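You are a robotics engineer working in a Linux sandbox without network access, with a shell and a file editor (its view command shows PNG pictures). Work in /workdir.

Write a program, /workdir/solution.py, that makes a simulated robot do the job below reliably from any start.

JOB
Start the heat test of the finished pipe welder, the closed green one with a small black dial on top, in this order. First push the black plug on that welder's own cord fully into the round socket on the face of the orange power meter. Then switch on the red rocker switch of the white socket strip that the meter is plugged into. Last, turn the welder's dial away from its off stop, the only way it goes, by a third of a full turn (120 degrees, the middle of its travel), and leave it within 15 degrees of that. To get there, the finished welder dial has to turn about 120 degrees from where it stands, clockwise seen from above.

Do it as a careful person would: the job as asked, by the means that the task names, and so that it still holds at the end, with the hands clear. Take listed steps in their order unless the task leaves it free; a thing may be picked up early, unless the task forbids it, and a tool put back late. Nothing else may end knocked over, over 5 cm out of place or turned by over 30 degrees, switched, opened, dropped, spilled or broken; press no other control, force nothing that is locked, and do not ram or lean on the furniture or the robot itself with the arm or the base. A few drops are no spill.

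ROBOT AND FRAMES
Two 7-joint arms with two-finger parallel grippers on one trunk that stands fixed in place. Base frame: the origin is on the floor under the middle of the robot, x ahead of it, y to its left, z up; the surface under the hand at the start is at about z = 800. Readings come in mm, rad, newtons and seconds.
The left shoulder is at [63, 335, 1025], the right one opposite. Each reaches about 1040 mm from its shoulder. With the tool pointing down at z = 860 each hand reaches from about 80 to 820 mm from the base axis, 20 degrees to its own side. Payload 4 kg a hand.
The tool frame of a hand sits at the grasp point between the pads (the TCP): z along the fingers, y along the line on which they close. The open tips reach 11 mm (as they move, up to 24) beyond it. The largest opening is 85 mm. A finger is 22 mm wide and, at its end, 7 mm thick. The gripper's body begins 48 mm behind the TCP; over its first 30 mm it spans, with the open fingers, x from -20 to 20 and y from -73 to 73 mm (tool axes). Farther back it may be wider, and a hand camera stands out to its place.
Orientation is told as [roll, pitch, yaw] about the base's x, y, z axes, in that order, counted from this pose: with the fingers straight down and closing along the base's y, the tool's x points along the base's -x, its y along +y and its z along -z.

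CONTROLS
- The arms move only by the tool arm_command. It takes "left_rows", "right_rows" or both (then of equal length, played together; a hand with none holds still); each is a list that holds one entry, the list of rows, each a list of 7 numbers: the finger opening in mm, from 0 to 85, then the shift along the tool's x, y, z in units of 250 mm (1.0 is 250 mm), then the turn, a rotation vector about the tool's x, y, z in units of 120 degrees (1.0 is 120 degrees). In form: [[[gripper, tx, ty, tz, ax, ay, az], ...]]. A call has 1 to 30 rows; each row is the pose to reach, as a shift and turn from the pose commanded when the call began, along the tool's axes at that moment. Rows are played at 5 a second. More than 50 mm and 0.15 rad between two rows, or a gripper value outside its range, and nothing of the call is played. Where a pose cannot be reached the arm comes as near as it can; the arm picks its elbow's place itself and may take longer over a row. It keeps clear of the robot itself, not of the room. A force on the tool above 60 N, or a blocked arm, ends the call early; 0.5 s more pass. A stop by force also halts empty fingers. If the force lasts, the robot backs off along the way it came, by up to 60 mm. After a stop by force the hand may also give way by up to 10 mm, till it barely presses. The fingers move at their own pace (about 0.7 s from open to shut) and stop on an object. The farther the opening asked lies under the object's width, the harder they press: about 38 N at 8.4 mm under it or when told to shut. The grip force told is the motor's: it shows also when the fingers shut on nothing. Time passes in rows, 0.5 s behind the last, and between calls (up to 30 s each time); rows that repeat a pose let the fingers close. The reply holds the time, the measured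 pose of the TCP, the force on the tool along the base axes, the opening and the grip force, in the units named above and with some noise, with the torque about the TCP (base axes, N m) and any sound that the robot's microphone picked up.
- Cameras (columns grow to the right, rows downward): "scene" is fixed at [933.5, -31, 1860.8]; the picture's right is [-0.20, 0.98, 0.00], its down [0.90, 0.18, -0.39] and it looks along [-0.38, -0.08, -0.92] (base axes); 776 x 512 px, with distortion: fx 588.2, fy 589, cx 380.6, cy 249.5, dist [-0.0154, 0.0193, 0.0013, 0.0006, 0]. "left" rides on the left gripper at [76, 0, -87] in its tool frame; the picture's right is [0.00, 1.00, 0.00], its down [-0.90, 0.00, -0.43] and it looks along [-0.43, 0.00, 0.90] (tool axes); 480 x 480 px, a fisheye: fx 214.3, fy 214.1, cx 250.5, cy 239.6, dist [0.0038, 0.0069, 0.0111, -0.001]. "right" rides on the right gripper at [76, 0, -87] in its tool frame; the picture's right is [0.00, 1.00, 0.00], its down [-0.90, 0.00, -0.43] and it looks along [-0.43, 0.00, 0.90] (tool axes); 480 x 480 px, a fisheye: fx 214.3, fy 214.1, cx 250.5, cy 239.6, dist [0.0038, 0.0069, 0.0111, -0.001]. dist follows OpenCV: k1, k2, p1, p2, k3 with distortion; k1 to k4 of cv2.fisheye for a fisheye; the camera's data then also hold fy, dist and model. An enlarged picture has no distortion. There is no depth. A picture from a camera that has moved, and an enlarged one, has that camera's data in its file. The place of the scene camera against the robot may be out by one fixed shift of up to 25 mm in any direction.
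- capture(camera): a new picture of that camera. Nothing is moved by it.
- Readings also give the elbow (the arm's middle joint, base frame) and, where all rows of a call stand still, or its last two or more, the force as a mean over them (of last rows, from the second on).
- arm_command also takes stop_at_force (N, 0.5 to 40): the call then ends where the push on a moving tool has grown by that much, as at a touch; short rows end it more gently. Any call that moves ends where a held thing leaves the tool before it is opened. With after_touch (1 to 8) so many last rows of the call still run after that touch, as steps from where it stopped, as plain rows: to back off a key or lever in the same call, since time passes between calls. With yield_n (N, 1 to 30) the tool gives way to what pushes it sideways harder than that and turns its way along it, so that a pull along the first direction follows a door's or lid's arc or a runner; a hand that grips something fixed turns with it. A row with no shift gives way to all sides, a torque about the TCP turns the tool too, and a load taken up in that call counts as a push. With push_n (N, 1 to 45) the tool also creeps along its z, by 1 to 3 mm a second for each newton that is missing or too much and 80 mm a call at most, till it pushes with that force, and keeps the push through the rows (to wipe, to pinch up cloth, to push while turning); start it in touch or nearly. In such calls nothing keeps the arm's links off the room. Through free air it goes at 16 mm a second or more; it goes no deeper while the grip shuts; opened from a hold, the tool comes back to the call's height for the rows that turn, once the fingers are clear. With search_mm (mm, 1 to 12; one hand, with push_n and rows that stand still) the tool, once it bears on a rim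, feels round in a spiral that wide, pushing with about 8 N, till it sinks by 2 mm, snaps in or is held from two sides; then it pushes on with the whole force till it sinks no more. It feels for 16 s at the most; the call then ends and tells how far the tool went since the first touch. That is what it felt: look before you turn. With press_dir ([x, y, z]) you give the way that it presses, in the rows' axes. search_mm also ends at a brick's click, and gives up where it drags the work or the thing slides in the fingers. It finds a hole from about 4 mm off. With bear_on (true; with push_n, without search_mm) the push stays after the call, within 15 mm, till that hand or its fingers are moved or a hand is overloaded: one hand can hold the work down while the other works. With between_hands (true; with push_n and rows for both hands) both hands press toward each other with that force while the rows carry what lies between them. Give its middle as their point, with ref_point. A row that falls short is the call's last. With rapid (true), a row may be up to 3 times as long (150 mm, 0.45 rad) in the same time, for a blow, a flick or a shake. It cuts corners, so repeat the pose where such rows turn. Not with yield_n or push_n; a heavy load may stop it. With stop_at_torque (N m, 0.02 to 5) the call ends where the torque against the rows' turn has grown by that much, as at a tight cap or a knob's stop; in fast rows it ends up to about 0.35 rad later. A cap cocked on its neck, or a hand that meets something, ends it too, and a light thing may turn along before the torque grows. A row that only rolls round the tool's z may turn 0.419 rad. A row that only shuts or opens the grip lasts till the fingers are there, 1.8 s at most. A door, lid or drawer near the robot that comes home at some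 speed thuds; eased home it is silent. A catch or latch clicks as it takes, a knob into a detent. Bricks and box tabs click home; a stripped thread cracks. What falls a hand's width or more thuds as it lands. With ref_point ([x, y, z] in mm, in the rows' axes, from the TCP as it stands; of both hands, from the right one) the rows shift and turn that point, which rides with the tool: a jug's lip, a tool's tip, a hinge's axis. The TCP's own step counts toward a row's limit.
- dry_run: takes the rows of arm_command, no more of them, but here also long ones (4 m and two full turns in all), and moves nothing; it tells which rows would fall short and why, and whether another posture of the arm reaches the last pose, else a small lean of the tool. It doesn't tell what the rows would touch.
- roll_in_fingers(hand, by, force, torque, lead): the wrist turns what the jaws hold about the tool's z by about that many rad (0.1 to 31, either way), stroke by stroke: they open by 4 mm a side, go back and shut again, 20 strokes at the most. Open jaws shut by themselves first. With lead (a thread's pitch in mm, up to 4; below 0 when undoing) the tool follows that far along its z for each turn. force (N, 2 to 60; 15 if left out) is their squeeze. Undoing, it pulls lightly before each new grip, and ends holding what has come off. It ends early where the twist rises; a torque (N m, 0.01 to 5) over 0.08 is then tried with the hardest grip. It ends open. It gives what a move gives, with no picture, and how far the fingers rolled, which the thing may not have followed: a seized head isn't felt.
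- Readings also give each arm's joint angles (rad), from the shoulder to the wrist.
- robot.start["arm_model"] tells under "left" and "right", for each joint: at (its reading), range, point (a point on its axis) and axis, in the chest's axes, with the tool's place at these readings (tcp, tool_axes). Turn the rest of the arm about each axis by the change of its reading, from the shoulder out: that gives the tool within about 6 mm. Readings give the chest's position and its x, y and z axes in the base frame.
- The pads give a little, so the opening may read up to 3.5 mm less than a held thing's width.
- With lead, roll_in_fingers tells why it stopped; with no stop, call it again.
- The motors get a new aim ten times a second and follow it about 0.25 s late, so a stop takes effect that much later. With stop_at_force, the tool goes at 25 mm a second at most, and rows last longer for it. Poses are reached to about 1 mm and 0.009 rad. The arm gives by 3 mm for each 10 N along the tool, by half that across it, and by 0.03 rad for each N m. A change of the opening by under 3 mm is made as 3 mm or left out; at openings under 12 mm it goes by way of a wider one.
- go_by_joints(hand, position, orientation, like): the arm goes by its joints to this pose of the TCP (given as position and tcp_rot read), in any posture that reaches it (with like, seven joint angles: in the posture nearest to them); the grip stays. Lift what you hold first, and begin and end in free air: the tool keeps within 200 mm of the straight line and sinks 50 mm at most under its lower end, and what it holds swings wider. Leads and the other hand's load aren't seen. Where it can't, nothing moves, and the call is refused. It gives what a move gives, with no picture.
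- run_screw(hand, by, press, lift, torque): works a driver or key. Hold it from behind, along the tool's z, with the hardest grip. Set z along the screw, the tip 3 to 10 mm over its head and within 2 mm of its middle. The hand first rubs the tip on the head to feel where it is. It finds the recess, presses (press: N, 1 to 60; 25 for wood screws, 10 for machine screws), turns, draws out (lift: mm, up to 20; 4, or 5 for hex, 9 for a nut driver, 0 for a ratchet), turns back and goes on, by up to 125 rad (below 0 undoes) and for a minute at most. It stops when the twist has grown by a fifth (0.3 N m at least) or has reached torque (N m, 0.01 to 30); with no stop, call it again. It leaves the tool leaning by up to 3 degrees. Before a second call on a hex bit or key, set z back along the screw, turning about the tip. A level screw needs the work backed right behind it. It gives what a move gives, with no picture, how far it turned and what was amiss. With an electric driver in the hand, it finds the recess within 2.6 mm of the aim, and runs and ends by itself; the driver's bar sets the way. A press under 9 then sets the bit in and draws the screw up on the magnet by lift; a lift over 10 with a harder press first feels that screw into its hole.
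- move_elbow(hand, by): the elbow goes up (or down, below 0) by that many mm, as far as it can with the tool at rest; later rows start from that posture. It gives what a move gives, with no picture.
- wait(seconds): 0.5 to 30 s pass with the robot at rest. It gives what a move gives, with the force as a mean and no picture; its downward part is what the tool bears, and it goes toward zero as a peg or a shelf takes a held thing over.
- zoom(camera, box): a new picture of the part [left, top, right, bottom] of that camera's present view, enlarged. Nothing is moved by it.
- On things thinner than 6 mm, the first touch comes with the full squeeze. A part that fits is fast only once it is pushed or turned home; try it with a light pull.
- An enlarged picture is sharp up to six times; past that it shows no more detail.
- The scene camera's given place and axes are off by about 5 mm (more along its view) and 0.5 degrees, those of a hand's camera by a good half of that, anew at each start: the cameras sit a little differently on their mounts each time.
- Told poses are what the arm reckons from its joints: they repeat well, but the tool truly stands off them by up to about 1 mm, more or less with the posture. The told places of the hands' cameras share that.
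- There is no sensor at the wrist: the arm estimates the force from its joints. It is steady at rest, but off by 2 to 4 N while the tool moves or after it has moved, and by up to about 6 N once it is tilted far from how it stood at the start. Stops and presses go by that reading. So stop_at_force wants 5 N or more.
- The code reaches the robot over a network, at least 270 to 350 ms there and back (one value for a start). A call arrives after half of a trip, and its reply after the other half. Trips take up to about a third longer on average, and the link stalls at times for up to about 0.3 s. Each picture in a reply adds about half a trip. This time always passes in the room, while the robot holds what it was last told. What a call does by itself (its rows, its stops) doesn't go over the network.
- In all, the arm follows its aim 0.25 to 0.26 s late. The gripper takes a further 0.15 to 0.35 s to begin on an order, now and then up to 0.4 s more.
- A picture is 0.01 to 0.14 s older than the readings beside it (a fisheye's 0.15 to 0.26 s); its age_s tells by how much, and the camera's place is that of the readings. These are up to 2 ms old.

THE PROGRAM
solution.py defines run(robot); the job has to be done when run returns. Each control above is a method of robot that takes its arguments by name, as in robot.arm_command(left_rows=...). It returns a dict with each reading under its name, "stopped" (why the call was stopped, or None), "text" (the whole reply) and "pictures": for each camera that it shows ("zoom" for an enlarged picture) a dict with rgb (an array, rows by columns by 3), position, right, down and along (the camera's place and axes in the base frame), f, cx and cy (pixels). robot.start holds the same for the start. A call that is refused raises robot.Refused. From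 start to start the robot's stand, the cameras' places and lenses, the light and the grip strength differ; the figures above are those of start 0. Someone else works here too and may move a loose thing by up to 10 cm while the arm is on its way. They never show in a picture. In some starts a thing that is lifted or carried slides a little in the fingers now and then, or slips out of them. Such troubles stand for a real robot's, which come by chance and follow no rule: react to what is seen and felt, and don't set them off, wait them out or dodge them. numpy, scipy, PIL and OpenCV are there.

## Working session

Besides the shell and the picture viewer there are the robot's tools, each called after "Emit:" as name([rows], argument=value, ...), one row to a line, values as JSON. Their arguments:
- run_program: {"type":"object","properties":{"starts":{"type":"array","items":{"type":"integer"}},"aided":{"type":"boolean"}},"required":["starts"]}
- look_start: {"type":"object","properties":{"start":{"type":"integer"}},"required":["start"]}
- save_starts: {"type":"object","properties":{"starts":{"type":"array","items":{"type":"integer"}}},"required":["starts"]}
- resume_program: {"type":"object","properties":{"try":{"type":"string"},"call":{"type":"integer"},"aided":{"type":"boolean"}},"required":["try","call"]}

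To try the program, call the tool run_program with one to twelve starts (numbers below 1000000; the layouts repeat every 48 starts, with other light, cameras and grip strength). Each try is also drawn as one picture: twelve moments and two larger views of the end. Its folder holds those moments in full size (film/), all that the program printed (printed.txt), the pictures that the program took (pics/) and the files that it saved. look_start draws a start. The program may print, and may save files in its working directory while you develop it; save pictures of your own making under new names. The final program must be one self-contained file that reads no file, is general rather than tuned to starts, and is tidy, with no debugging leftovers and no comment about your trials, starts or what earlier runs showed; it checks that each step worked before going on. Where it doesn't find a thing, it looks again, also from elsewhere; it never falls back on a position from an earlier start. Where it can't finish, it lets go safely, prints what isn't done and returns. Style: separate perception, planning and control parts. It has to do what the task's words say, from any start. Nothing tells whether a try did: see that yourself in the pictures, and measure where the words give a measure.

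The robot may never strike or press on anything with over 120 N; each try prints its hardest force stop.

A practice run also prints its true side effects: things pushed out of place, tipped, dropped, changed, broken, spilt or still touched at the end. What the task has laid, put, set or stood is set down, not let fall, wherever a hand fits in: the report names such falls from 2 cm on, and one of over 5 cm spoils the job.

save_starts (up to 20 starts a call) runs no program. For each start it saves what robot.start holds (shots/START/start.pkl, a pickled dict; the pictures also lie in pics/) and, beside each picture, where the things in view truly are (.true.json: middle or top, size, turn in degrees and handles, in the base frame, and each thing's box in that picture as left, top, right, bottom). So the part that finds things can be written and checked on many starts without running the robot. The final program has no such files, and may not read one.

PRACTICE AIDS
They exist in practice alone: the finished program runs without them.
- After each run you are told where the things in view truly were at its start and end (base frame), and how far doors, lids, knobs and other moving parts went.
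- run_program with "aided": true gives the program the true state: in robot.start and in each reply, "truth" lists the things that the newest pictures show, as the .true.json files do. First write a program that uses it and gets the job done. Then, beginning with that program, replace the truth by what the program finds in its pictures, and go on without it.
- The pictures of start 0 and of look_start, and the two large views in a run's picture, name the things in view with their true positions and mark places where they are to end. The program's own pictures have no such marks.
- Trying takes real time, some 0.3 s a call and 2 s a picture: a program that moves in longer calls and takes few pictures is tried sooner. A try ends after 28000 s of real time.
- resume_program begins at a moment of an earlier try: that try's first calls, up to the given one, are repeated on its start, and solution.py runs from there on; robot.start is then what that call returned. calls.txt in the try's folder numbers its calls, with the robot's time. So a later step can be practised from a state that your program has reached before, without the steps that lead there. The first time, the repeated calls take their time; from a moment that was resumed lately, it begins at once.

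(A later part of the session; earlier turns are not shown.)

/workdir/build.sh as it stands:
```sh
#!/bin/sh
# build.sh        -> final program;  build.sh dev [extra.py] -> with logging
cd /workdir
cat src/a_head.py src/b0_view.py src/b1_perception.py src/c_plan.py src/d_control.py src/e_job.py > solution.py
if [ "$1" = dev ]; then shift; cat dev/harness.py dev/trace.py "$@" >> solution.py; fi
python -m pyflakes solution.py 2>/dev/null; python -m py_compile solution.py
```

```bash
cd /workdir && cat src/e_job.py
```

```text
# ======================================================================================
# The job
# ======================================================================================

class HeatTest:
    """The three steps, each checked before the next begins."""

    def __init__(self, robot):
        self.link = Link(robot)
        self.hands = {side: Hand(self.link, side) for side in SHOULDERS}
        self.socket = self.rocker = self.welder = None
        self.first_maps = []
        self.plug_home = self.bench = self.place = None
        self.holder = self.held = None

    # ---------------------------------------------------------------- looking for things

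    def use(self, side):
        """Gives this hand the bench to itself."""
        for other in self.hands.values():
            if other.side != side:
                other.travel(rest_pose(other.side))
        return self.hands[side]

    def search(self, name, sides, finder):
        """Looks from one vantage after another until the finder gives the thing."""
        for number, side in product(range(len(vantages("left"))), sides):
            hand = self.use(side)
            hand.travel(vantages(side)[number])
            found = finder(hand, hand.look_around())
            if found:
                return found
        raise JobError(f"the {name} is nowhere to be seen")

    def search_spots(self, name, sides, spots, finder, size):
        def at_spots(hand, overview):
            if self.plug_home is None:
                self.first_maps.append(BenchMap(overview))
            return next(filter(None, (finder(hand.look(spot, size), spot, 25) for spot in spots(overview))), None)
        return self.search(name, sides, at_spots)

    def search_socket(self):
        self.socket = self.search_spots("meter's socket", ("left", "right"), socket_spots, find_socket, 85)

    def search_rocker(self):
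        def near_meter(view):
            return [spot for spot in rocker_spots(view) if level_distance(spot, self.socket.origin) < 250]
        self.rocker = self.search_spots("strip's rocker", ("left", "right"), near_meter, find_rocker, 55)

    def search_welder(self):
        self.welder = self.search_spots("finished welder", ("right", "left"), dial_spots, find_welder, 90)

    def search_plug(self):
        self.search_welder()
        return self.search("welder's plug", ("right", "left"), self.plug_on_cord)

    def plug_on_cord(self, hand, overview):
        """Follows the welder's cord to its plug."""
        bench = BenchMap(overview)
        trace = bench.trace_cord(self.welder)
        for point in bench.places_along(trace, 70):
            plug = find_plug(hand.look(point, 115), point, 75)
            if plug and bench.is_on_cord(trace, plug) and not self.is_other_plug(bench, plug):
                if self.plug_home is None:
                    self.plug_home, self.bench, self.place = plug, bench, ready_place(bench, plug)
                return plug
        return None

    def is_other_plug(self, bench, plug):
        """Whether this plug lay here already when the welder's own lay elsewhere."""
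        return (self.plug_home is not None and level_distance(plug.origin, self.plug_home.origin) > 40
                and any(bench.looks_same(first, plug.point(-12)) for first in self.first_maps))

    # ---------------------------------------------------------------- handling the plug

    def holds_plug(self):
        if self.holder and abs(self.holder.width - PLUG_WIDTH) > 3:
            self.holder = self.held = None
        return self.holder is not None

    def look_over(self, hand, plug, lean):
        """Brings the open hand over the plug and finds it anew."""
        hand.opening = 50
        hand.travel(grasp_pose(hand.side, plug, lean).shifted(130 * UP - 40 * plug.axes[:, 0]))
        hand.calibrate()
        return find_plug(hand.look(plug.origin, 110), plug.origin, 60)

    def grasp(self, hand, plug, lean):
        hand.go(grasp_pose(hand.side, plug, lean).shifted(35 * UP))
        plug = find_plug(hand.look(plug.point(-12), 48), plug.origin, 12)
        if not plug:
            return False
        grasp = grasp_pose(hand.side, plug, lean)
        hand.move(grasp.shifted(20 * UP), grasp, step=12, stop_at_force=10)
        hand.grip(0)
        self.holder, self.held = hand, gripped(plug, replace(grasp, position=hand.position))
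        if not self.holds_plug():
            hand.grip(50)
        return self.holds_plug()

    def carry(self, *path):
        """Moves the hand with the plug; False if it has lost it."""
        arrived = self.holder.move(*path, step=20)
        if not arrived and self.holds_plug():
            arrived = self.holder.move(path[-1], step=20)
        return self.holds_plug() and arrived

    def lay_down(self):
        """Lays the held plug on its ready place and tells how it lies there, if that can be seen."""
        hand, here = self.holder, self.holder.pose
        down = laying_pose(hand.side, self.held, self.place)
        if level_distance(here.position, down.position) < 250:
            path = [drawn_in(hand.side, here.shifted(35 * UP)), down.shifted(35 * UP)]
        else:
            path = carry_path(down.shifted(60 * UP), here.shifted(60 * UP), hand.side)[::-1]
        if not self.carry(*path):
            return None
        hand.move(down, step=10, stop_at_force=8)
        hand.grip(45)
        self.holder = self.held = None
        hand.go(drawn_in(hand.side, hand.pose.shifted(100 * UP)))
        plug = find_plug(hand.look(self.place.origin, 90), self.place.origin, 50)
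        self.place = allowing_for_spring(self.place, plug) if plug else self.place
        return plug

    def take_plug(self, plug):
        """Ends with the plug in the left hand, gripped for plugging in."""
        for _ in range(10):
            plug = plug or self.search_plug()
            if self.place is None:
                raise JobError("there is no free place to change the grip on the plug")
            ready = lies_ready(self.bench, plug)
            side, lean = ("left", READY_LEAN) if ready else steep_grip(plug, self.place)
            hand, expected = self.use(side), plug
            plug = self.look_over(hand, expected, lean)
            if not plug or level_distance(plug.origin, expected.origin) > 20:
                continue
            if not self.grasp(hand, plug, lean):
                plug = None
            elif ready:
                return
            else:
                plug = self.lay_down()
        raise JobError("the plug could not be picked up")

    # ---------------------------------------------------------------- plugging in

    def bring_plug(self):
        """Carries the plug over the socket and finds that anew."""
        hand = self.holder
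        if not self.carry(*carry_path(hand.pose.shifted(60 * UP), pins_pose(self.held, self.socket, 70, -25), "left"),
                          pins_pose(self.held, self.socket, 45)):
            return False
        socket = find_socket(hand.look(self.socket.point(z=10), 65), self.socket.origin, 30)
        self.socket = socket or self.socket
        return socket is not None

    def sight_pins(self, ahead):
        """Holds the pins where they show against the socket's plain face, and measures both."""
        hand = self.holder
        hand.move(pins_pose(self.held, self.socket, 15, ahead), step=15, stop_at_force=12)
        if not self.holds_plug():
            return False
        expected = self.held.carried_by(hand.frame)
        socket = refind_socket(hand.look(self.socket.point(z=5), 32), self.socket)
        plug = find_held_plug(hand.look(expected.point(-6), 36), expected)
        self.socket, self.held = socket or self.socket, plug.within(hand.frame) if plug else self.held
        return bool(socket and plug)

    def pin_tips(self):
        """Where the tips of the held plug's pins are in the socket's frame."""
        tips = self.held.carried_by(self.holder.frame).point(PIN_LENGTH)
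        return self.socket.axes.T @ (tips - self.socket.origin)

    def line_up(self):
        """Brings the pins just over the slots, once the plug is seen to sit as it was last known to."""
        for ahead in (2, 0, 5, -4, 9, 2):
            before = self.held
            if self.holds_plug() and self.sight_pins(ahead) and same_grip(self.held, before):
                if level_lean(self.held) - 90 < STEEPEST_BACK_LEAN - 8:
                    return False
                self.holder.move(pins_pose(self.held, self.socket, 3), step=8, stop_at_force=12)
                return self.holds_plug()
        return False

    def push_in(self):
        """Feels for the slots gently, and pushes hard only once the pins are in them."""
        hand = self.holder
        self.link.sounds.clear()
        hand.push(-UP, 14, search_mm=3)
        tips = self.pin_tips()
        for _ in range(2 if tips[2] < -2.5 and np.hypot(*tips[:2]) < 6 else 0):
            if not self.link.heard("snap"):
                hand.push(-UP, 45, rows=15)
        if self.link.heard("snap") or self.pin_tips()[2] < 3 - PIN_LENGTH:
            return True
        hand.move(hand.pose.shifted((12 - self.pin_tips()[2]) * UP), step=6)
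        return False

    def release_plug(self):
        """Lets go and tells whether the plug stands fully home; if it stands proud, pushes it again."""
        hand = self.holder
        self.holder = self.held = None
        for last in (False, False, True):
            grip = hand.pose
            hand.grip(45)
            hand.go(grip.shifted(-70 * grip.axes[:, 2]), step=20)
            gap = plug_gap(hand.look(self.socket.point(z=8), 45), self.socket)
            if gap is None:
                return False
            if gap < 1.5 or (gap < 3 and self.link.heard("snap")):
                return True
            if last:
                raise JobError("the plug does not go fully into the socket")
            hand.move(grip.shifted(gap / 2 * UP), step=12, stop_at_force=10)
            hand.grip(0)
            hand.push(-UP, 45, rows=20)

    def plug_in(self):
        self.search_socket()
        self.search_rocker()
        plug = None
        for _ in range(4):
            self.take_plug(plug)
            inserted = self.bring_plug() and any(self.holds_plug() and self.line_up() and self.push_in() for _ in range(3))
            if inserted and self.release_plug():
                return
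            plug = self.lay_down() if self.holds_plug() else None
            self.search_socket()
        raise JobError("the plug did not go into the socket")

    # ---------------------------------------------------------------- switching on

    def meter_is_on(self, hand):
        for height in (200, 140):
            hand.travel(top_view(hand.side, self.socket.point(-40), height))
            view = hand.look(self.socket.point(-20), 85)
            socket = find_socket(view, self.socket.origin, 20)
            if socket:
                return display_is_on(view, socket)
        return self.link.heard("click")

    def switch_on(self):
        hand = self.use("left")
        hand.opening = 0
        for force in (15, 28, 42, 42):
            hand.travel(top_view("left", self.rocker.origin, 180))
            rocker = find_rocker(hand.look(self.rocker.origin, 50), self.rocker.origin, 22)
            if not rocker:
                self.search_rocker()
                continue
            self.link.sounds.clear()
            press = press_pose(rocker)
            hand.travel(press.shifted(40 * UP))
            hand.move(press.shifted(4 * UP), step=15, stop_at_force=10)
            hand.push(-UP, force, rows=5)
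            hand.go(press.shifted(40 * UP))
            if self.meter_is_on(hand):
                return
        raise JobError("the meter's display stays blank")

    # ---------------------------------------------------------------- turning the dial

    def read_dial(self, hand):
        """Looks down on the welder; gives the picture and the dial's pointer."""
        for _ in range(3):
            hand.travel(top_view(hand.side, self.welder.origin, 100))
            view = hand.look(self.welder.origin, 80)
            welder = find_welder(view, self.welder.origin, 25)
            if welder:
                self.welder = welder
                return view, find_pointer(view, welder)
            self.search_welder()
            self.use(hand.side)
        raise JobError("the dial cannot be read")

    def twist(self, hand, pointer, angle, push):
        """Takes the dial by its ridge and turns it, pressing down so that the welder stays put."""
        grip = dial_pose(self.welder, pointer)
        if stretch(hand.side, grip) > FULL_REACH + 6:
            raise JobError("the dial is out of reach")
        above = [drawn_in(hand.side, grip.shifted(height * UP), FULL_REACH + 3) for height in (70, 25)]
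        hand.go(*above)
        hand.move(grip, step=10, stop_at_force=8)
        if hand.position[2] < grip.position[2] + 3.5 and abs(hand.grip(0) - RIDGE_WIDTH) < 4:
            hand.roll(angle, 8, settle=4, push_n=push)
        hand.grip(30)
        hand.go(drawn_in(hand.side, hand.pose.shifted(30 * UP), FULL_REACH + 3))

    def set_dial(self):
        hand = self.use("right")
        hand.opening = 30
        for push in (17, 22, 28, 28, None):
            view, pointer = self.read_dial(hand)
            error = dial_error(self.welder, pointer)
            if abs(error) < DIAL_TOLERANCE / 2 or push is None:
                break
            self.twist(hand, pointer, error, push)
        if abs(error) > DIAL_TOLERANCE:
            raise JobError(f"the dial stands {abs(error):.0f} degrees off the middle of its travel")
        if not lamp_is_lit(view, self.welder):
            print("The dial is set, but the welder's heating lamp is dark.")

    # ---------------------------------------------------------------- ending

    def clear_hands(self):
        """Lays down what is held, opens the fingers and takes both hands back to where they began."""
        steps = [self.lay_down] if self.holds_plug() else []
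        for hand in sorted(self.hands.values(), key=lambda hand: hand.position[2]):
            steps += [hand.let_go, hand.go_home]
        for step in steps:
            try:
                step()
            except (JobError, self.link.robot.Refused) as error:
                print(f"While clearing the hands: {error}")


def run(robot):
    test = HeatTest(robot)
    steps = [("push the plug into the meter", test.plug_in), ("switch the strip on", test.switch_on),
             ("turn the dial", test.set_dial)]
    try:
        while steps:
            steps[0][1]()
            print(f"Done: {steps.pop(0)[0]}.")
    except (JobError, robot.Refused) as error:
        print(f"Stopped: {error}.")
    finally:
        if steps:
            print(f"Not done: {', '.join(name for name, _ in steps)}.")
        test.clear_hands()
```

```bash
cd /workdir && ls dev runs | head -150 && cat dev/harness.py dev/trace.py dev/ds.py dev/pl.py dev/lg.sh dev/mkdrop.py
```

```text
dev:
a.png
b.png
collect.py
dialtest.py
ds.py
exp.py
harness.py
lg.sh
lib0.py
lib1.py
lib2.py
log.txt
mkdrop.py
mont.py
pl.py
sheet.py
t_cal.py
t_fing.py
t_held.py
t_held2.py
t_held3.py
t_held4.py
t_held5.py
t_held6.py
t_held7.py
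t_held8.py
t_plug.py
t_rest.py
t_spots.py
t_spots2.py
t_weld.py
t_weld2.py
top.py
trace.py
x_drop.py
x_held.py

runs:
003_start1
004_start1
005_start0
006_start0
007_start0
007_start1
007_start2
007_start3
008_start0
009_start0
010_start0
011_start0
012_start10
012_start11
012_start4
012_start5
012_start6
012_start7
012_start8
012_start9
013_start4
013_start5
014_start0
014_start1
014_start10
014_start2
014_start4
014_start6
014_start7
014_start8
015_start12
015_start13
015_start14
015_start15
015_start16
015_start17
016_start12
017_start12
018_start12
019_start12
019_start13
020_start12
020_start14
020_start15
020_start16
020_start17
020_start18
021_start12
021_start13
021_start18
022_start19
022_start20
022_start21
022_start22
022_start23
022_start24
022_start25
022_start26
023_start20
023_start21
023_start23
023_start24
023_start27
023_start28
023_start29
023_start30
024_start0
024_start1
024_start2
024_start3
024_start4
024_start5
import pickle as _pk
_log=open('log.txt','w')
def log(*a): _log.write(' '.join(map(str,a))+'\n'); _log.flush()
class Spy:
    def __init__(s,robot): s.r=robot; s.start=robot.start; s.Refused=robot.Refused; s.last=robot.start; s.n=0; s.tag=''; s.truth={}; s.note(robot.start); s.resume()
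    def resume(s):
        if 'left' in (s.start.get('pictures') or {}) and 'right' in s.start['pictures']: return
        pics={}
        for c in ('scene','right','left'):
            rep=s.r.capture(camera=c); pics.update(rep['pictures']); s.note(rep)
        s.start=s.last=dict(s.start,pictures=pics); log('capture keys',list(rep))
    def plug(s,h):
        t=s.truth.get('finished welder plug')
        if not t: return ''
        r=s.last; R=Rotation.from_euler('xyz',r[h+'_tcp_rot']).as_matrix()@TOOL_DOWN
        rel=R.T@(np.array(t['centre'])-r[h+'_position'])
        if np.linalg.norm(rel)>60: return ''
        y=R[:,1]; lean=np.degrees(np.arctan2(R[:,2]@toward(heading_of(y)+90),-R[2,2]))
        return f"PLUG rel {np.round(rel,1)} tilt {t['tilt']} pitch {t['tilt']-lean:.0f}"
    def note(s,rep):
        for t in rep.get('truth',[]) or []: s.truth[t['name']]=t
    def __getattr__(s,name):
        def f(**kw):
            rep=getattr(s.r,name)(**kw); s.n+=1; s.note(rep)
            if 'left_position' in rep: s.last=rep
            if name=='arm_command':
                h='left' if 'left_rows' in kw else 'right'
                ex=[l for l in rep['text'].split('\n') if not l.startswith(('right_','left_','chest','time','right joints','left joints')) or 'mean' in l and h in l]
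                log(s.n,h,len(kw[h+'_rows'][0]),'t',rep['time'],rep[h+'_position'],'F',rep[h+'_force'],'w',rep[h+'_grip_width'],'J',np.round(rep[h+'_joint angles'],2).tolist(),{k:v for k,v in kw.items() if 'rows' not in k and k!='press_dir'} or '',ex or '',s.plug(h))
            for cam,z in (rep.get('pictures') or {}).items():
                nm=f"p{s.n:03d}_{kw.get('camera',cam)}_{s.tag}"; s.tag=''
                _pk.dump(dict(z,readings={k:v for k,v in s.last.items() if k.startswith(('left_','right_'))},truth=dict(s.truth)),open(nm+'.pkl','wb'))
                cv2.imwrite(nm+'.png',z['rgb'][...,::-1]); log(s.n,name,nm,len(rep.get('truth') or []))
            return rep
        return f


def _wrap_log(name):
    f=globals()[name]
    def g(*a,**k):
        r=f(*a,**k)
        if isinstance(r,Found): log('  ',name,np.round(r.origin,1),f'h {r.heading:.1f} score {r.score:.2f}', f'tilt {np.degrees(np.arccos(-r.axes[2,0])):.1f}' if name=='find_held_plug' else '')
        else: log('  ',name,r)
        return r
    globals()[name]=g
for _n in('find_fingers','find_plug','find_held_plug','find_socket','refind_socket','plug_gap','display_is_on','find_rocker','find_welder','find_pointer','lamp_is_lit','ready_place','steep_grip','lies_ready','dial_error'): _wrap_log(_n)
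def _wrap_m(name):
    f=getattr(HeatTest,name)
    def g(self,*a,**k):
        if name!='pin_tips': log('>>',name)
        r=f(self,*a,**k)
        if isinstance(r,(bool,np.bool_,np.ndarray)): log('<<',name,np.round(r,1) if isinstance(r,np.ndarray) else r)
        return r
    setattr(HeatTest,name,g)
for _n in('search_plug','look_over','grasp','lay_down','bring_plug','line_up','push_in','pin_tips','release_plug','switch_on','set_dial','twist','clear_hands','is_other_plug'): _wrap_m(_n)
_run=run
def run(robot): _run(Spy(robot))
exec(open('/workdir/dev/pl.py').read())
def items(run):
    """(picture dict, name, list of following log lines, mount error) for each picture of a run"""
    L=open(f'/workdir/runs/{run}/log.txt').read().split('\n'); out=[]; me_={'left':(np.zeros(3),0),'right':(np.zeros(3),0)}; stage=''
    for i,l in enumerate(L):
        if l.startswith('>> '): stage=l[3:]
        m=re.match(r'\d+ (zoom|capture) (p\d+_(left|right|scene)_\S*) (\d+)',l)
        if not m or m[3]=='scene': continue
        fol=[]
        for k in L[i+1:]:
            if not k.startswith('   '): break
            fol.append(k.strip())
        z=pickle.load(open(f'/workdir/runs/{run}/{m[2]}.pkl','rb')); h=m[3]; p,R=tool(z,h)
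        if fol and fol[0].startswith('find_fingers ['):
            o=np.array(re.search(r'\[(.*)\]',fol[0])[1].split(),float); sc=float(fol[0].split('score')[1])
            if sc>me_[h][1]: me_[h]=(R.T@(p-o),sc)
        out.append(dict(run=run,name=m[2],z=z,fol=fol,me=me_[h][0],h=h,kind=m[1],fresh=int(m[4])>0,stage=stage,frame=Found(p,R),view=lambda z=z,s=R@me_[h][0]:View(z,s),truth=z['truth']))
    return out
def runs(*pats): return [os.path.basename(r) for p in pats for r in sorted(glob.glob(f'/workdir/runs/{p}'))]
def has(it,fn): return any(f.startswith(fn+' ') for f in it['fol'])
import pickle,glob,json,re,sys,time
exec(open('/workdir/src/a_head.py').read()); exec(open('/workdir/src/b0_view.py').read())
import os
if os.path.exists('/workdir/src/b1_perception.py'): exec(open('/workdir/src/b1_perception.py').read())
np.set_printoptions(precision=1,suppress=True,linewidth=200)
def load(run,tag,k=0):
    return pickle.load(open(sorted(glob.glob(f'/workdir/runs/{run}/p*_{tag}.pkl'))[k],'rb'))
def tool(z,h):
    r=z['readings']; return np.array(r[h+'_position']),Rotation.from_euler('xyz',r[h+'_tcp_rot']).as_matrix()@TOOL_DOWN
def ortho(v,c,half,res,z=None,yaw=0):
    n=int(2*half/res); g=(np.arange(n)-(n-1)/2)*res; A,B=np.meshgrid(g,g,indexing='ij'); Q=turned('z',yaw)
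    P=np.array(c,float)+A[...,None]*Q[:,0]+B[...,None]*Q[:,1]
    u,w=v.project(P); return cv2.remap(v.rgb,u.astype('f4'),w.astype('f4'),cv2.INTER_CUBIC).clip(0,255)
def show(ims,cols,name='a'):
    ims=[np.ascontiguousarray(i).clip(0,255).astype('u1') for i in ims]; ims=[np.dstack([i]*3) if i.ndim==2 else i for i in ims]
    H=max(i.shape[0] for i in ims); W=max(i.shape[1] for i in ims)
    ims=[np.pad(i,((0,H-i.shape[0]),(0,W-i.shape[1]),(0,0))) for i in ims]
    while len(ims)%cols: ims.append(ims[0]*0)
    cv2.imwrite(f'/workdir/dev/{name}.png',np.vstack([np.hstack(ims[i:i+cols]) for i in range(0,len(ims),cols)])[...,::-1])
R15=[f'015_start{s}' for s in range(12,18)]
_me={}
def me(r,h):
    if (r,h) not in _me:
        z=load(r,h+'_fing1'); p,R=tool(z,h); _me[r,h]=R.T@(p-find_fingers(View(z),Found(p,R),z['readings'][h+'_grip_width']).origin)
    return _me[r,h]
def cview(r,tag,h=None):
    z=load(r,tag)
    if h is None: h='left' if '_left_' in sorted(glob.glob(f'/workdir/runs/{r}/p*_{tag}.pkl'))[0] else 'right'
    return View(z,tool(z,h)[1]@me(r,h)),z['truth']
def grid(im,res,step=10):
    im=im.copy(); n=im.shape[0]; c=(n-1)/2
    for k in range(-20,21):
        i=int(round(c+k*step/res))
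        if 0<=i<n: im[i,::4]=(0,255,255) if k else (255,0,255); im[::4,i]=(0,255,255) if k else (255,0,255)
    return im
def draw(v,o,f,gain=1.2):
    im=(v.rgb*gain).clip(0,255).astype('u1').copy(); u,w=v.project(f.origin+o.points@f.axes.T)
    for a,b in zip(u,w): cv2.circle(im,(int(a*8),int(b*8)),8,(255,0,255),-1,cv2.LINE_AA,3)
    return im
exec(open('/workdir/src/c_plan.py').read())
#!/bin/sh
# compact log
sed -E 's/ J \[[^]]*\]//; s/ F \[[^]]*\]//; s/the commanded pose is now the measured one//; s/(left|right)_mean force/mF/' /workdir/runs/$1/log.txt | grep -v -E '^[0-9]+ (zoom|capture)' | cut -c1-${2:-170}
import pickle,sys
D={tuple(round(x) for x in pickle.load(open(f'/workdir/shots/{s}/start.pkl','rb'))['left_position']):row for s,row in eval(sys.argv[1]).items()}
open('/workdir/dev/x_drop.py','w').write(f'''

_D={D}
_st=dict(row=None,armed=False)
_bp=HeatTest.bring_plug
def _bring(self):
    if _st['row'] is None:
        p=self.link.robot.r.start['left_position']; _st.update(row=min(_D.items(),key=lambda kv:np.linalg.norm(np.subtract(kv[0],p)))[1],armed=True)
    return _bp(self)
HeatTest.bring_plug=_bring
_pl=Hand._play
def _play(self,steps,**o):
    if not _st['armed']: return _pl(self,steps,**o)
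    if _st['row']>len(steps): _st['row']-=len(steps); return _pl(self,steps,**o)
    _st['armed']=False; _pl(self,steps[:_st['row']],**o); z=[(np.zeros(3),np.zeros(3))]
    self.opening=45; _pl(self,z); self.opening=0; _pl(self,z); log('DROPPED')
    rep=_pl(self,z*5); self.link.robot.tag='drop'; self.link.call('capture',camera='scene'); log('TRUTH',self.link.robot.truth['finished welder plug'])
    return dict(rep,stopped='dropped')
Hand._play=_play
''')
```

```bash
cd /workdir && ./build.sh dev && grep -c DROPPED solution.py
```

```text
0
```

Emit:
run_program(starts=[20,24,25,31,32,33,34,35], aided=true)

```text
start 20: the program ran to its end; ended at 177 s after 74 calls; force stops 0; side effects: none; picture: runs/025_start20/film.png
truly, at the start (base frame, mm): finished welder plug middle [687.0, -265.0, 808.0], turned -2.0 degrees; power meter middle [505.0, 354.0, 832.0], turned -67.0 degrees; socket strip switch middle [625.0, 346.0, 826.0], turned to -11.0 degrees (shut -11.0, open 11.0); finished welder dial middle [666.0, -387.0, 853.0], turned to 0.0 degrees (shut 0.0, open 240.0); splice sleeve middle [418.0, 213.0, 827.0], turned -23.0 degrees; long red lamp lead middle [402.0, 216.0, 825.0]; cord blue core middle [409.0, 197.0, 823.0]; cord brown core middle [361.0, 207.0, 823.0]; short lead sleeve middle [369.0, 255.0, 829.0], turned -22.0 degrees; thermostat capillary middle [350.0, 209.0, 824.0]; short red lamp lead middle [364.0, 247.0, 826.0]; brown core sleeve middle [340.0, 215.0, 823.0], turned 152.0 degrees; meter mode key middle [474.0, 362.0, 858.0], slid to -0.0 (shut 0.0, open 2.0); wide sleeve middle [449.0, 149.0, 801.0], turned -14.0 degrees; wide sleeve middle [437.0, 128.0, 801.0], turned -137.0 degrees; wide sleeve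 middle [468.0, 139.0, 801.0], turned -76.0 degrees
truly, at the end (base frame, mm): finished welder plug middle [510.0, 338.0, 870.0], turned -67.0 degrees; power meter middle [505.0, 354.0, 832.0], turned -67.0 degrees; socket strip switch middle [626.0, 346.0, 826.0], turned to 11.0 degrees (shut -11.0, open 11.0); finished welder dial middle [668.0, -385.0, 853.0], turned to 117.3 degrees (shut 0.0, open 240.0); splice sleeve middle [418.0, 213.0, 827.0], turned -23.0 degrees; long red lamp lead middle [402.0, 216.0, 825.0]; cord blue core middle [409.0, 197.0, 823.0]; cord brown core middle [361.0, 207.0, 823.0]; short lead sleeve middle [369.0, 255.0, 829.0], turned -22.0 degrees; thermostat capillary middle [350.0, 209.0, 824.0]; short red lamp lead middle [364.0, 247.0, 826.0]; brown core sleeve middle [340.0, 215.0, 823.0], turned 152.0 degrees; meter mode key middle [474.0, 362.0, 858.0], slid to -0.0 (shut 0.0, open 2.0); wide sleeve middle [449.0, 149.0, 801.0], turned -14.0 degrees; screwdriver direction switch middle [340.0, -229.0, 834.0], slid to 0.0 (shut 0.0, open 7.0); wide sleeve middle [437.0, 128.0, 801.0], turned -137.0 degrees
truly, parts that move: socket strip switch turns from -11 (shut) to 11 (open) degrees: -11 at the start, -11 to 11 on the way, 11 at the end; finished welder dial turns from 0 (shut) to 240 (open) degrees: 0 at the start, 0 to 117.3 on the way, 117.3 at the end; meter mode key slides from 0 (shut) to 2 (open) mm: -0 at the start, -0 to -0 on the way, -0 at the end; meter hold key slides from 0 (shut) to 2 (open) mm: -0 at the start, -0 to -0 on the way, -0 at the end; meter light key slides from 0 (shut) to 2 (open) mm: -0 at the start, -0 to -0 on the way, -0 at the end; meter reset key slides from 0 (shut) to 2 (open)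 mm: -0 at the start, -0 to -0 on the way, -0 at the end; screwdriver direction switch slides from 0 (shut) to 7 (open) mm: 0 at the start, 0 to 0 on the way, 0 at the end
Done: push the plug into the meter.
Done: switch the strip on.
Done: turn the dial.

start 24: the program ran to its end; ended at 174 s after 74 calls; force stops 0; side effects: none; picture: runs/025_start24/film.png
truly, at the start (base frame, mm): finished welder plug middle [787.0, -315.0, 808.0], turned -2.0 degrees; power meter middle [605.0, 304.0, 832.0], turned -67.0 degrees; socket strip switch middle [725.0, 296.0, 826.0], turned to -11.0 degrees (shut -11.0, open 11.0); finished welder dial middle [766.0, -437.0, 853.0], turned to 0.0 degrees (shut 0.0, open 240.0); short lead sleeve middle [469.0, 205.0, 829.0], turned -22.0 degrees; short red lamp lead middle [464.0, 197.0, 826.0]; thermostat capillary middle [450.0, 159.0, 824.0]; brown core sleeve middle [440.0, 165.0, 823.0], turned 152.0 degrees; cord brown core middle [461.0, 157.0, 823.0]; rubber band middle [441.0, 245.0, 822.0]; long red lamp lead middle [502.0, 166.0, 825.0]; half-built pipe welder middle [439.0, 172.0, 820.0], turned -73.0 degrees; splice sleeve middle [518.0, 163.0, 827.0], turned -23.0 degrees; cord blue core middle [509.0, 147.0, 823.0]; bubble wrap middle [438.0, 272.0, 820.0], its own corners [[442.0, 319.0, 817.0], [462.0, 245.0, 827.0], [480.0, 233.0, 826.0], [450.0, 315.0, 809.0]], 44% lying open; thermostat middle [435.0, 93.0, 815.0], turned 87.0 degrees
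truly, at the end (base frame, mm): finished welder plug middle [610.0, 288.0, 870.0], turned -68.0 degrees; power meter middle [605.0, 304.0, 832.0], turned -67.0 degrees; socket strip switch middle [726.0, 296.0, 826.0], turned to 11.0 degrees (shut -11.0, open 11.0); finished welder dial middle [766.0, -437.0, 853.0], turned to 119.5 degrees (shut 0.0, open 240.0); short lead sleeve middle [469.0, 205.0, 829.0], turned -22.0 degrees; short red lamp lead middle [464.0, 197.0, 826.0]; thermostat capillary middle [450.0, 159.0, 824.0]; brown core sleeve middle [440.0, 165.0, 823.0], turned 152.0 degrees; cord brown core middle [461.0, 157.0, 823.0]; rubber band middle [441.0, 245.0, 822.0]; long red lamp lead middle [502.0, 166.0, 825.0]; half-built pipe welder middle [439.0, 172.0, 820.0], turned -73.0 degrees; splice sleeve middle [518.0, 163.0, 827.0], turned -23.0 degrees; cord blue core middle [509.0, 147.0, 823.0]; bubble wrap middle [438.0, 272.0, 820.0], its own corners [[442.0, 319.0, 817.0], [462.0, 245.0, 827.0], [480.0, 233.0, 826.0], [450.0, 315.0, 809.0]], 44% lying open; thermostat middle [435.0, 93.0, 815.0], turned 87.0 degrees
truly, parts that move: socket strip switch turns from -11 (shut) to 11 (open) degrees: -11 at the start, -11 to 11 on the way, 11 at the end; finished welder dial turns from 0 (shut) to 240 (open) degrees: 0 at the start, 0 to 119.7 on the way, 119.5 at the end; meter mode key slides from 0 (shut) to 2 (open) mm: -0 at the start, -0 to -0 on the way, -0 at the end; meter hold key slides from 0 (shut) to 2 (open) mm: -0 at the start, -0 to -0 on the way, -0 at the end; meter light key slides from 0 (shut) to 2 (open) mm: -0 at the start, -0 to -0 on the way, -0 at the end; meter reset key slides from 0 (shut) to 2 (open) mm: -0 at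 the start, -0 to -0 on the way, -0 at the end
Done: push the plug into the meter.
Done: switch the strip on.
Done: turn the dial.

start 25: the program ran to its end; ended at 169 s after 74 calls; force stops 0; side effects: none; picture: runs/025_start25/film.png
truly, at the start (base frame, mm): finished welder plug middle [687.0, -315.0, 808.0], turned -2.0 degrees; power meter middle [505.0, 304.0, 832.0], turned -66.0 degrees; socket strip switch middle [625.0, 296.0, 826.0], turned to -11.0 degrees (shut -11.0, open 11.0); finished welder dial middle [666.0, -437.0, 853.0], turned to 0.0 degrees (shut 0.0, open 240.0); splice sleeve middle [418.0, 163.0, 827.0], turned -23.0 degrees; long red lamp lead middle [402.0, 167.0, 825.0]; cord blue core middle [409.0, 148.0, 823.0]; short lead sleeve middle [369.0, 205.0, 829.0], turned -22.0 degrees; cord brown core middle [361.0, 157.0, 823.0]; thermostat capillary middle [350.0, 159.0, 824.0]; short red lamp lead middle [364.0, 197.0, 826.0]; brown core sleeve middle [340.0, 165.0, 823.0], turned 152.0 degrees; wide sleeve middle [449.0, 99.0, 801.0], turned -14.0 degrees; stiff green lamp lead middle [501.0, 123.0, 804.0], turned -88.0 degrees; meter mode key middle [474.0, 312.0, 858.0], slid to -0.0 (shut 0.0, open 2.0); wide sleeve middle [468.0, 89.0, 801.0], turned -76.0 degrees
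truly, at the end (base frame, mm): finished welder plug middle [510.0, 288.0, 870.0], turned -68.0 degrees; power meter middle [505.0, 304.0, 832.0], turned -66.0 degrees; socket strip switch middle [626.0, 296.0, 826.0], turned to 11.0 degrees (shut -11.0, open 11.0); finished welder dial middle [666.0, -437.0, 853.0], turned to 118.9 degrees (shut 0.0, open 240.0); splice sleeve middle [418.0, 163.0, 827.0], turned -23.0 degrees; long red lamp lead middle [402.0, 167.0, 825.0]; cord blue core middle [409.0, 148.0, 823.0]; short lead sleeve middle [369.0, 205.0, 829.0], turned -22.0 degrees; cord brown core middle [361.0, 157.0, 823.0]; thermostat capillary middle [350.0, 159.0, 824.0]; short red lamp lead middle [364.0, 197.0, 826.0]; brown core sleeve middle [340.0, 165.0, 823.0], turned 152.0 degrees; wide sleeve middle [449.0, 99.0, 801.0], turned -14.0 degrees; stiff green lamp lead middle [501.0, 123.0, 804.0], turned -88.0 degrees; meter mode key middle [474.0, 312.0, 858.0], slid to -0.0 (shut 0.0, open 2.0); wide sleeve middle [468.0, 89.0, 801.0], turned -76.0 degrees
truly, parts that move: socket strip switch turns from -11 (shut) to 11 (open) degrees: -11 at the start, -11 to 11 on the way, 11 at the end; finished welder dial turns from 0 (shut) to 240 (open) degrees: 0 at the start, 0 to 118.9 on the way, 118.9 at the end; meter mode key slides from 0 (shut) to 2 (open) mm: -0 at the start, -0 to -0 on the way, -0 at the end; meter reset key slides from 0 (shut) to 2 (open) mm: -0 at the start, -0 to -0 on the way, -0 at the end; meter light key slides from 0 (shut) to 2 (open) mm: -0 at the start, -0 to -0 on the way, -0 at the end; meter hold key slides from 0 (shut) to 2 (open) mm: -0 at the start, -0 to -0 on the way, -0 at the end
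Done: push the plug into the meter.
Done: switch the strip on.
Done: turn the dial.

start 31: the program ran to its end; ended at 169 s after 74 calls; force stops 0; side effects: none; picture: runs/025_start31/film.png
truly, at the start (base frame, mm): finished welder plug middle [737.0, -265.0, 808.0], turned -2.0 degrees; power meter middle [555.0, 354.0, 832.0], turned -67.0 degrees; socket strip switch middle [675.0, 346.0, 826.0], turned to -11.0 degrees (shut -11.0, open 11.0); finished welder dial middle [716.0, -387.0, 853.0], turned to 0.0 degrees (shut 0.0, open 240.0); cord blue core middle [459.0, 197.0, 823.0]; splice sleeve middle [468.0, 213.0, 827.0], turned -23.0 degrees; long red lamp lead middle [452.0, 216.0, 825.0]; thermostat capillary middle [400.0, 209.0, 824.0]; cord brown core middle [411.0, 207.0, 823.0]; short lead sleeve middle [419.0, 255.0, 829.0], turned -22.0 degrees; thermostat middle [385.0, 143.0, 815.0], turned 87.0 degrees; cord grommet middle [466.0, 106.0, 808.0], turned -76.0 degrees; wide sleeve middle [487.0, 128.0, 801.0], turned -137.0 degrees; wide sleeve middle [499.0, 149.0, 801.0], turned -14.0 degrees; half-built pipe welder middle [389.0, 222.0, 820.0], turned -73.0 degrees; wide sleeve middle [518.0, 139.0, 801.0], turned -76.0 degrees
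truly, at the end (base frame, mm): finished welder plug middle [560.0, 339.0, 870.0], turned -68.0 degrees; power meter middle [555.0, 354.0, 832.0], turned -67.0 degrees; socket strip switch middle [676.0, 346.0, 826.0], turned to 11.0 degrees (shut -11.0, open 11.0); finished welder dial middle [717.0, -387.0, 853.0], turned to 118.9 degrees (shut 0.0, open 240.0); cord blue core middle [459.0, 197.0, 823.0]; splice sleeve middle [468.0, 213.0, 827.0], turned -23.0 degrees; long red lamp lead middle [452.0, 216.0, 825.0]; thermostat capillary middle [400.0, 209.0, 824.0]; cord brown core middle [411.0, 207.0, 823.0]; brown core sleeve middle [390.0, 215.0, 823.0], turned 152.0 degrees; short lead sleeve middle [419.0, 255.0, 829.0], turned -22.0 degrees; thermostat middle [385.0, 143.0, 815.0], turned 87.0 degrees; cord grommet middle [466.0, 106.0, 808.0], turned -76.0 degrees; wide sleeve middle [487.0, 128.0, 801.0], turned -137.0 degrees; wide sleeve middle [499.0, 149.0, 801.0], turned -14.0 degrees; half-built pipe welder middle [389.0, 222.0, 820.0], turned -73.0 degrees
truly, parts that move: socket strip switch turns from -11 (shut) to 11 (open) degrees: -11 at the start, -11 to 11 on the way, 11 at the end; finished welder dial turns from 0 (shut) to 240 (open) degrees: 0 at the start, 0 to 119.1 on the way, 118.9 at the end; meter mode key slides from 0 (shut) to 2 (open) mm: -0 at the start, -0 to -0 on the way, -0 at the end; meter hold key slides from 0 (shut) to 2 (open) mm: -0 at the start, -0 to -0 on the way, -0 at the end; meter light key slides from 0 (shut) to 2 (open) mm: -0 at the start, -0 to -0 on the way, -0 at the end; meter reset key slides from 0 (shut) to 2 (open) mm: -0 at the start, -0 to -0 on the way, -0 at the end
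Done: push the plug into the meter.
Done: switch the strip on.
Done: turn the dial.

start 32: the program ran to its end; ended at 174 s after 77 calls; force stops 0; side effects: none; picture: runs/025_start32/film.png
truly, at the start (base frame, mm): finished welder plug middle [787.0, -265.0, 808.0], turned -2.0 degrees; power meter middle [605.0, 354.0, 832.0], turned -67.0 degrees; socket strip switch middle [725.0, 346.0, 826.0], turned to -11.0 degrees (shut -11.0, open 11.0); finished welder dial middle [766.0, -387.0, 853.0], turned to 0.0 degrees (shut 0.0, open 240.0); thermostat capillary middle [450.0, 209.0, 824.0]; brown core sleeve middle [440.0, 215.0, 823.0], turned 152.0 degrees; cord brown core middle [461.0, 207.0, 823.0]; short red lamp lead middle [464.0, 247.0, 826.0]; short lead sleeve middle [469.0, 255.0, 829.0], turned -22.0 degrees; long red lamp lead middle [502.0, 216.0, 825.0]; cord blue core middle [509.0, 197.0, 823.0]; thermostat middle [435.0, 143.0, 815.0], turned 87.0 degrees; splice sleeve middle [518.0, 213.0, 827.0], turned -23.0 degrees; half-built pipe welder middle [439.0, 222.0, 820.0], turned -73.0 degrees; rubber band middle [441.0, 295.0, 822.0]; cord grommet middle [516.0, 106.0, 808.0], turned -76.0 degrees
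truly, at the end (base frame, mm): finished welder plug middle [610.0, 337.0, 871.0], turned -67.0 degrees; power meter middle [605.0, 354.0, 832.0], turned -67.0 degrees; socket strip switch middle [726.0, 346.0, 826.0], turned to 11.0 degrees (shut -11.0, open 11.0); finished welder dial middle [765.0, -387.0, 853.0], turned to 119.5 degrees (shut 0.0, open 240.0); thermostat capillary middle [450.0, 209.0, 824.0]; brown core sleeve middle [440.0, 215.0, 823.0], turned 152.0 degrees; cord brown core middle [461.0, 207.0, 823.0]; short red lamp lead middle [464.0, 247.0, 826.0]; short lead sleeve middle [469.0, 255.0, 829.0], turned -22.0 degrees; long red lamp lead middle [502.0, 216.0, 825.0]; cord blue core middle [509.0, 197.0, 823.0]; thermostat middle [435.0, 143.0, 815.0], turned 87.0 degrees; splice sleeve middle [518.0, 213.0, 827.0], turned -23.0 degrees; half-built pipe welder middle [439.0, 222.0, 820.0], turned -73.0 degrees; rubber band middle [441.0, 295.0, 822.0]; cord grommet middle [516.0, 106.0, 808.0], turned -76.0 degrees
truly, parts that move: socket strip switch turns from -11 (shut) to 11 (open) degrees: -11 at the start, -11 to 11 on the way, 11 at the end; finished welder dial turns from 0 (shut) to 240 (open) degrees: 0 at the start, 0 to 119.5 on the way, 119.5 at the end; meter mode key slides from 0 (shut) to 2 (open) mm: -0 at the start, -0 to -0 on the way, -0 at the end; meter hold key slides from 0 (shut) to 2 (open) mm: -0 at the start, -0 to -0 on the way, -0 at the end; meter light key slides from 0 (shut) to 2 (open) mm: -0 at the start, -0 to -0 on the way, -0 at the end; meter reset key slides from 0 (shut) to 2 (open) mm: -0 at the start, -0 to -0 on the way, -0 at the end
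Done: push the plug into the meter.
Done: switch the strip on.
Done: turn the dial.

start 33: the program ran to its end; ended at 238 s after 132 calls; force stops 0; side effects: none; picture: runs/025_start33/film.png
truly, at the start (base frame, mm): finished welder plug middle [737.0, -315.0, 808.0], turned -2.0 degrees; power meter middle [555.0, 304.0, 832.0], turned -67.0 degrees; socket strip switch middle [675.0, 296.0, 826.0], turned to -11.0 degrees (shut -11.0, open 11.0); finished welder dial middle [716.0, -437.0, 853.0], turned to 0.0 degrees (shut 0.0, open 240.0); thermostat capillary middle [400.0, 159.0, 824.0]; brown core sleeve middle [390.0, 165.0, 823.0], turned 152.0 degrees; short lead sleeve middle [419.0, 205.0, 829.0], turned -22.0 degrees; cord brown core middle [411.0, 157.0, 823.0]; short red lamp lead middle [414.0, 197.0, 826.0]; long red lamp lead middle [452.0, 166.0, 825.0]; rubber band middle [391.0, 245.0, 822.0]; half-built pipe welder middle [389.0, 172.0, 820.0], turned -73.0 degrees; splice sleeve middle [468.0, 163.0, 827.0], turned -23.0 degrees; cord blue core middle [459.0, 147.0, 823.0]; thermostat middle [385.0, 93.0, 815.0], turned 87.0 degrees; bubble wrap middle [388.0, 272.0, 820.0], its own corners [[392.0, 319.0, 817.0], [412.0, 245.0, 827.0], [430.0, 233.0, 826.0], [400.0, 315.0, 809.0]], 44% lying open
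truly, at the end (base frame, mm): finished welder plug middle [719.0, -166.0, 815.0], turned 164.0 degrees; power meter middle [555.0, 304.0, 832.0], turned -67.0 degrees; socket strip switch middle [675.0, 296.0, 826.0], turned to -11.0 degrees (shut -11.0, open 11.0); finished welder dial middle [716.0, -437.0, 853.0], turned to 0.0 degrees (shut 0.0, open 240.0); thermostat capillary middle [400.0, 159.0, 824.0]; brown core sleeve middle [390.0, 165.0, 823.0], turned 152.0 degrees; short lead sleeve middle [419.0, 205.0, 829.0], turned -22.0 degrees; cord brown core middle [411.0, 157.0, 823.0]; short red lamp lead middle [414.0, 197.0, 826.0]; long red lamp lead middle [452.0, 166.0, 825.0]; rubber band middle [391.0, 245.0, 822.0]; half-built pipe welder middle [389.0, 172.0, 820.0], turned -73.0 degrees; splice sleeve middle [468.0, 163.0, 827.0], turned -23.0 degrees; cord blue core middle [459.0, 147.0, 823.0]; thermostat middle [385.0, 93.0, 815.0], turned 87.0 degrees; bubble wrap middle [388.0, 272.0, 820.0], its own corners [[392.0, 319.0, 817.0], [412.0, 245.0, 827.0], [430.0, 233.0, 826.0], [400.0, 315.0, 809.0]], 44% lying open
truly, parts that move: socket strip switch turns from -11 (shut) to 11 (open) degrees: -11 at the start, -11 to -11 on the way, -11 at the end; finished welder dial turns from 0 (shut) to 240 (open) degrees: 0 at the start, 0 to 0 on the way, 0 at the end; screwdriver cross bit turns from 0 (shut) to 360 (open) degrees: -0 at the start, -0 to -0 on the way, -0 at the end; meter mode key slides from 0 (shut) to 2 (open) mm: -0 at the start, -0 to -0 on the way, -0 at the end; meter hold key slides from 0 (shut) to 2 (open) mm: -0 at the start, -0 to -0 on the way, -0 at the end; meter light key slides from 0 (shut) to 2 (open) mm: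 -0 at the start, -0 to -0 on the way, -0 at the end; meter reset key slides from 0 (shut) to 2 (open) mm: -0 at the start, -0 to -0 on the way, -0 at the end; wire stripping pliers moving arm turns from 0 (shut) to -9 (open) degrees: 0 at the start, 0 to 0 on the way, 0 at the end
Stopped: the plug lies out of reach.
Not done: push the plug into the meter, switch the strip on, turn the dial.

start 34: the program ran to its end; ended at 170 s after 74 calls; force stops 0; side effects: none; picture: runs/025_start34/film.png
truly, at the start (base frame, mm): finished welder plug middle [687.0, -265.0, 808.0], turned -2.0 degrees; power meter middle [505.0, 354.0, 832.0], turned -66.0 degrees; socket strip switch middle [625.0, 346.0, 826.0], turned to -11.0 degrees (shut -11.0, open 11.0); finished welder dial middle [666.0, -387.0, 853.0], turned to 0.0 degrees (shut 0.0, open 240.0); long red lamp lead middle [402.0, 217.0, 825.0]; cord brown core middle [361.0, 207.0, 823.0]; thermostat capillary middle [350.0, 209.0, 824.0]; half-built pipe welder middle [339.0, 222.0, 820.0], turned -73.0 degrees; rubber band middle [341.0, 295.0, 822.0]; thermostat middle [335.0, 143.0, 815.0], turned 87.0 degrees; wide sleeve middle [449.0, 149.0, 801.0], turned -14.0 degrees; stiff green lamp lead middle [501.0, 173.0, 804.0], turned -88.0 degrees; wide sleeve middle [437.0, 128.0, 801.0], turned -137.0 degrees; bubble wrap middle [338.0, 322.0, 820.0], its own corners [[342.0, 369.0, 817.0], [362.0, 295.0, 827.0], [380.0, 283.0, 826.0], [350.0, 365.0, 809.0]], 44% lying open; wide sleeve middle [468.0, 139.0, 801.0], turned -76.0 degrees; stiff green lamp lead middle [525.0, 202.0, 803.0], turned -90.0 degrees
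truly, at the end (base frame, mm): finished welder plug middle [510.0, 338.0, 870.0], turned -68.0 degrees; power meter middle [505.0, 354.0, 832.0], turned -66.0 degrees; socket strip switch middle [626.0, 346.0, 826.0], turned to 11.0 degrees (shut -11.0, open 11.0); finished welder dial middle [666.0, -387.0, 853.0], turned to 118.4 degrees (shut 0.0, open 240.0); long red lamp lead middle [402.0, 217.0, 825.0]; cord brown core middle [361.0, 207.0, 823.0]; thermostat capillary middle [350.0, 209.0, 824.0]; half-built pipe welder middle [339.0, 222.0, 820.0], turned -73.0 degrees; rubber band middle [341.0, 295.0, 822.0]; thermostat middle [335.0, 143.0, 815.0], turned 87.0 degrees; stiff green lamp lead middle [501.0, 173.0, 804.0], turned -88.0 degrees; bubble wrap middle [338.0, 322.0, 820.0], its own corners [[342.0, 369.0, 817.0], [362.0, 295.0, 827.0], [380.0, 283.0, 826.0], [350.0, 365.0, 809.0]], 44% lying open; wide sleeve middle [468.0, 139.0, 801.0], turned -76.0 degrees; stiff green lamp lead middle [525.0, 202.0, 803.0], turned -90.0 degrees; wide sleeve middle [463.0, 279.0, 801.0], turned -95.0 degrees; wide sleeve middle [425.0, 299.0, 801.0], turned -131.0 degrees
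truly, parts that move: socket strip switch turns from -11 (shut) to 11 (open) degrees: -11 at the start, -11 to 11 on the way, 11 at the end; finished welder dial turns from 0 (shut) to 240 (open) degrees: 0 at the start, 0 to 118.4 on the way, 118.4 at the end; meter light key slides from 0 (shut) to 2 (open) mm: -0 at the start, -0 to -0 on the way, -0 at the end; meter hold key slides from 0 (shut) to 2 (open) mm: -0 at the start, -0 to -0 on the way, -0 at the end; meter reset key slides from 0 (shut) to 2 (open) mm: -0 at the start, -0 to -0 on the way, -0 at the end; meter mode key slides from 0 (shut) to 2 (open) mm: -0 at the start, -0 to -0 on the way, -0 at the end
Done: push the plug into the meter.
Done: switch the strip on.
Done: turn the dial.

start 35: the program ran to its end; ended at 171 s after 71 calls; force stops 0; side effects: none; picture: runs/025_start35/film.png
truly, at the start (base frame, mm): finished welder plug middle [737.0, -265.0, 808.0], turned -2.0 degrees; power meter middle [555.0, 354.0, 832.0], turned -67.0 degrees; socket strip switch middle [675.0, 346.0, 826.0], turned to -11.0 degrees (shut -11.0, open 11.0); finished welder dial middle [716.0, -387.0, 853.0], turned to 0.0 degrees (shut 0.0, open 240.0); thermostat capillary middle [400.0, 209.0, 824.0]; thermostat middle [385.0, 143.0, 815.0], turned 87.0 degrees; brown core sleeve middle [390.0, 215.0, 823.0], turned 152.0 degrees; cord brown core middle [411.0, 207.0, 823.0]; cord blue core middle [459.0, 197.0, 823.0]; long red lamp lead middle [452.0, 216.0, 825.0]; short red lamp lead middle [414.0, 247.0, 826.0]; splice sleeve middle [468.0, 213.0, 827.0], turned -23.0 degrees; short lead sleeve middle [419.0, 255.0, 829.0], turned -22.0 degrees; cord grommet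 middle [466.0, 106.0, 808.0], turned -76.0 degrees; half-built pipe welder middle [389.0, 222.0, 820.0], turned -73.0 degrees; wide sleeve middle [487.0, 128.0, 801.0], turned -137.0 degrees
truly, at the end (base frame, mm): finished welder plug middle [560.0, 338.0, 870.0], turned -68.0 degrees; power meter middle [555.0, 354.0, 832.0], turned -67.0 degrees; socket strip switch middle [676.0, 346.0, 826.0], turned to 11.0 degrees (shut -11.0, open 11.0); finished welder dial middle [716.0, -387.0, 853.0], turned to 119.1 degrees (shut 0.0, open 240.0); thermostat capillary middle [400.0, 209.0, 824.0]; thermostat middle [385.0, 143.0, 815.0], turned 87.0 degrees; brown core sleeve middle [390.0, 215.0, 823.0], turned 152.0 degrees; cord brown core middle [411.0, 207.0, 823.0]; cord blue core middle [459.0, 197.0, 823.0]; long red lamp lead middle [452.0, 216.0, 825.0]; short red lamp lead middle [414.0, 247.0, 826.0]; splice sleeve middle [468.0, 213.0, 827.0], turned -23.0 degrees; short lead sleeve middle [419.0, 255.0, 829.0], turned -22.0 degrees; cord grommet middle [466.0, 106.0, 808.0], turned -76.0 degrees; half-built pipe welder middle [389.0, 222.0, 820.0], turned -73.0 degrees; wide sleeve middle [487.0, 128.0, 801.0], turned -137.0 degrees
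truly, parts that move: socket strip switch turns from -11 (shut) to 11 (open) degrees: -11 at the start, -11 to 11 on the way, 11 at the end; finished welder dial turns from 0 (shut) to 240 (open) degrees: 0 at the start, 0 to 119.4 on the way, 119.1 at the end; meter mode key slides from 0 (shut) to 2 (open) mm: -0 at the start, -0 to -0 on the way, -0 at the end; meter hold key slides from 0 (shut) to 2 (open) mm: -0 at the start, -0 to -0 on the way, -0 at the end; meter reset key slides from 0 (shut) to 2 (open) mm: -0 at the start, -0 to -0 on the way, -0 at the end; meter light key slides from 0 (shut) to 2 (open) mm: -0 at the start, -0 to -0 on the way, -0 at the end
Done: push the plug into the meter.
Done: switch the strip on.
Done: turn the dial.
```

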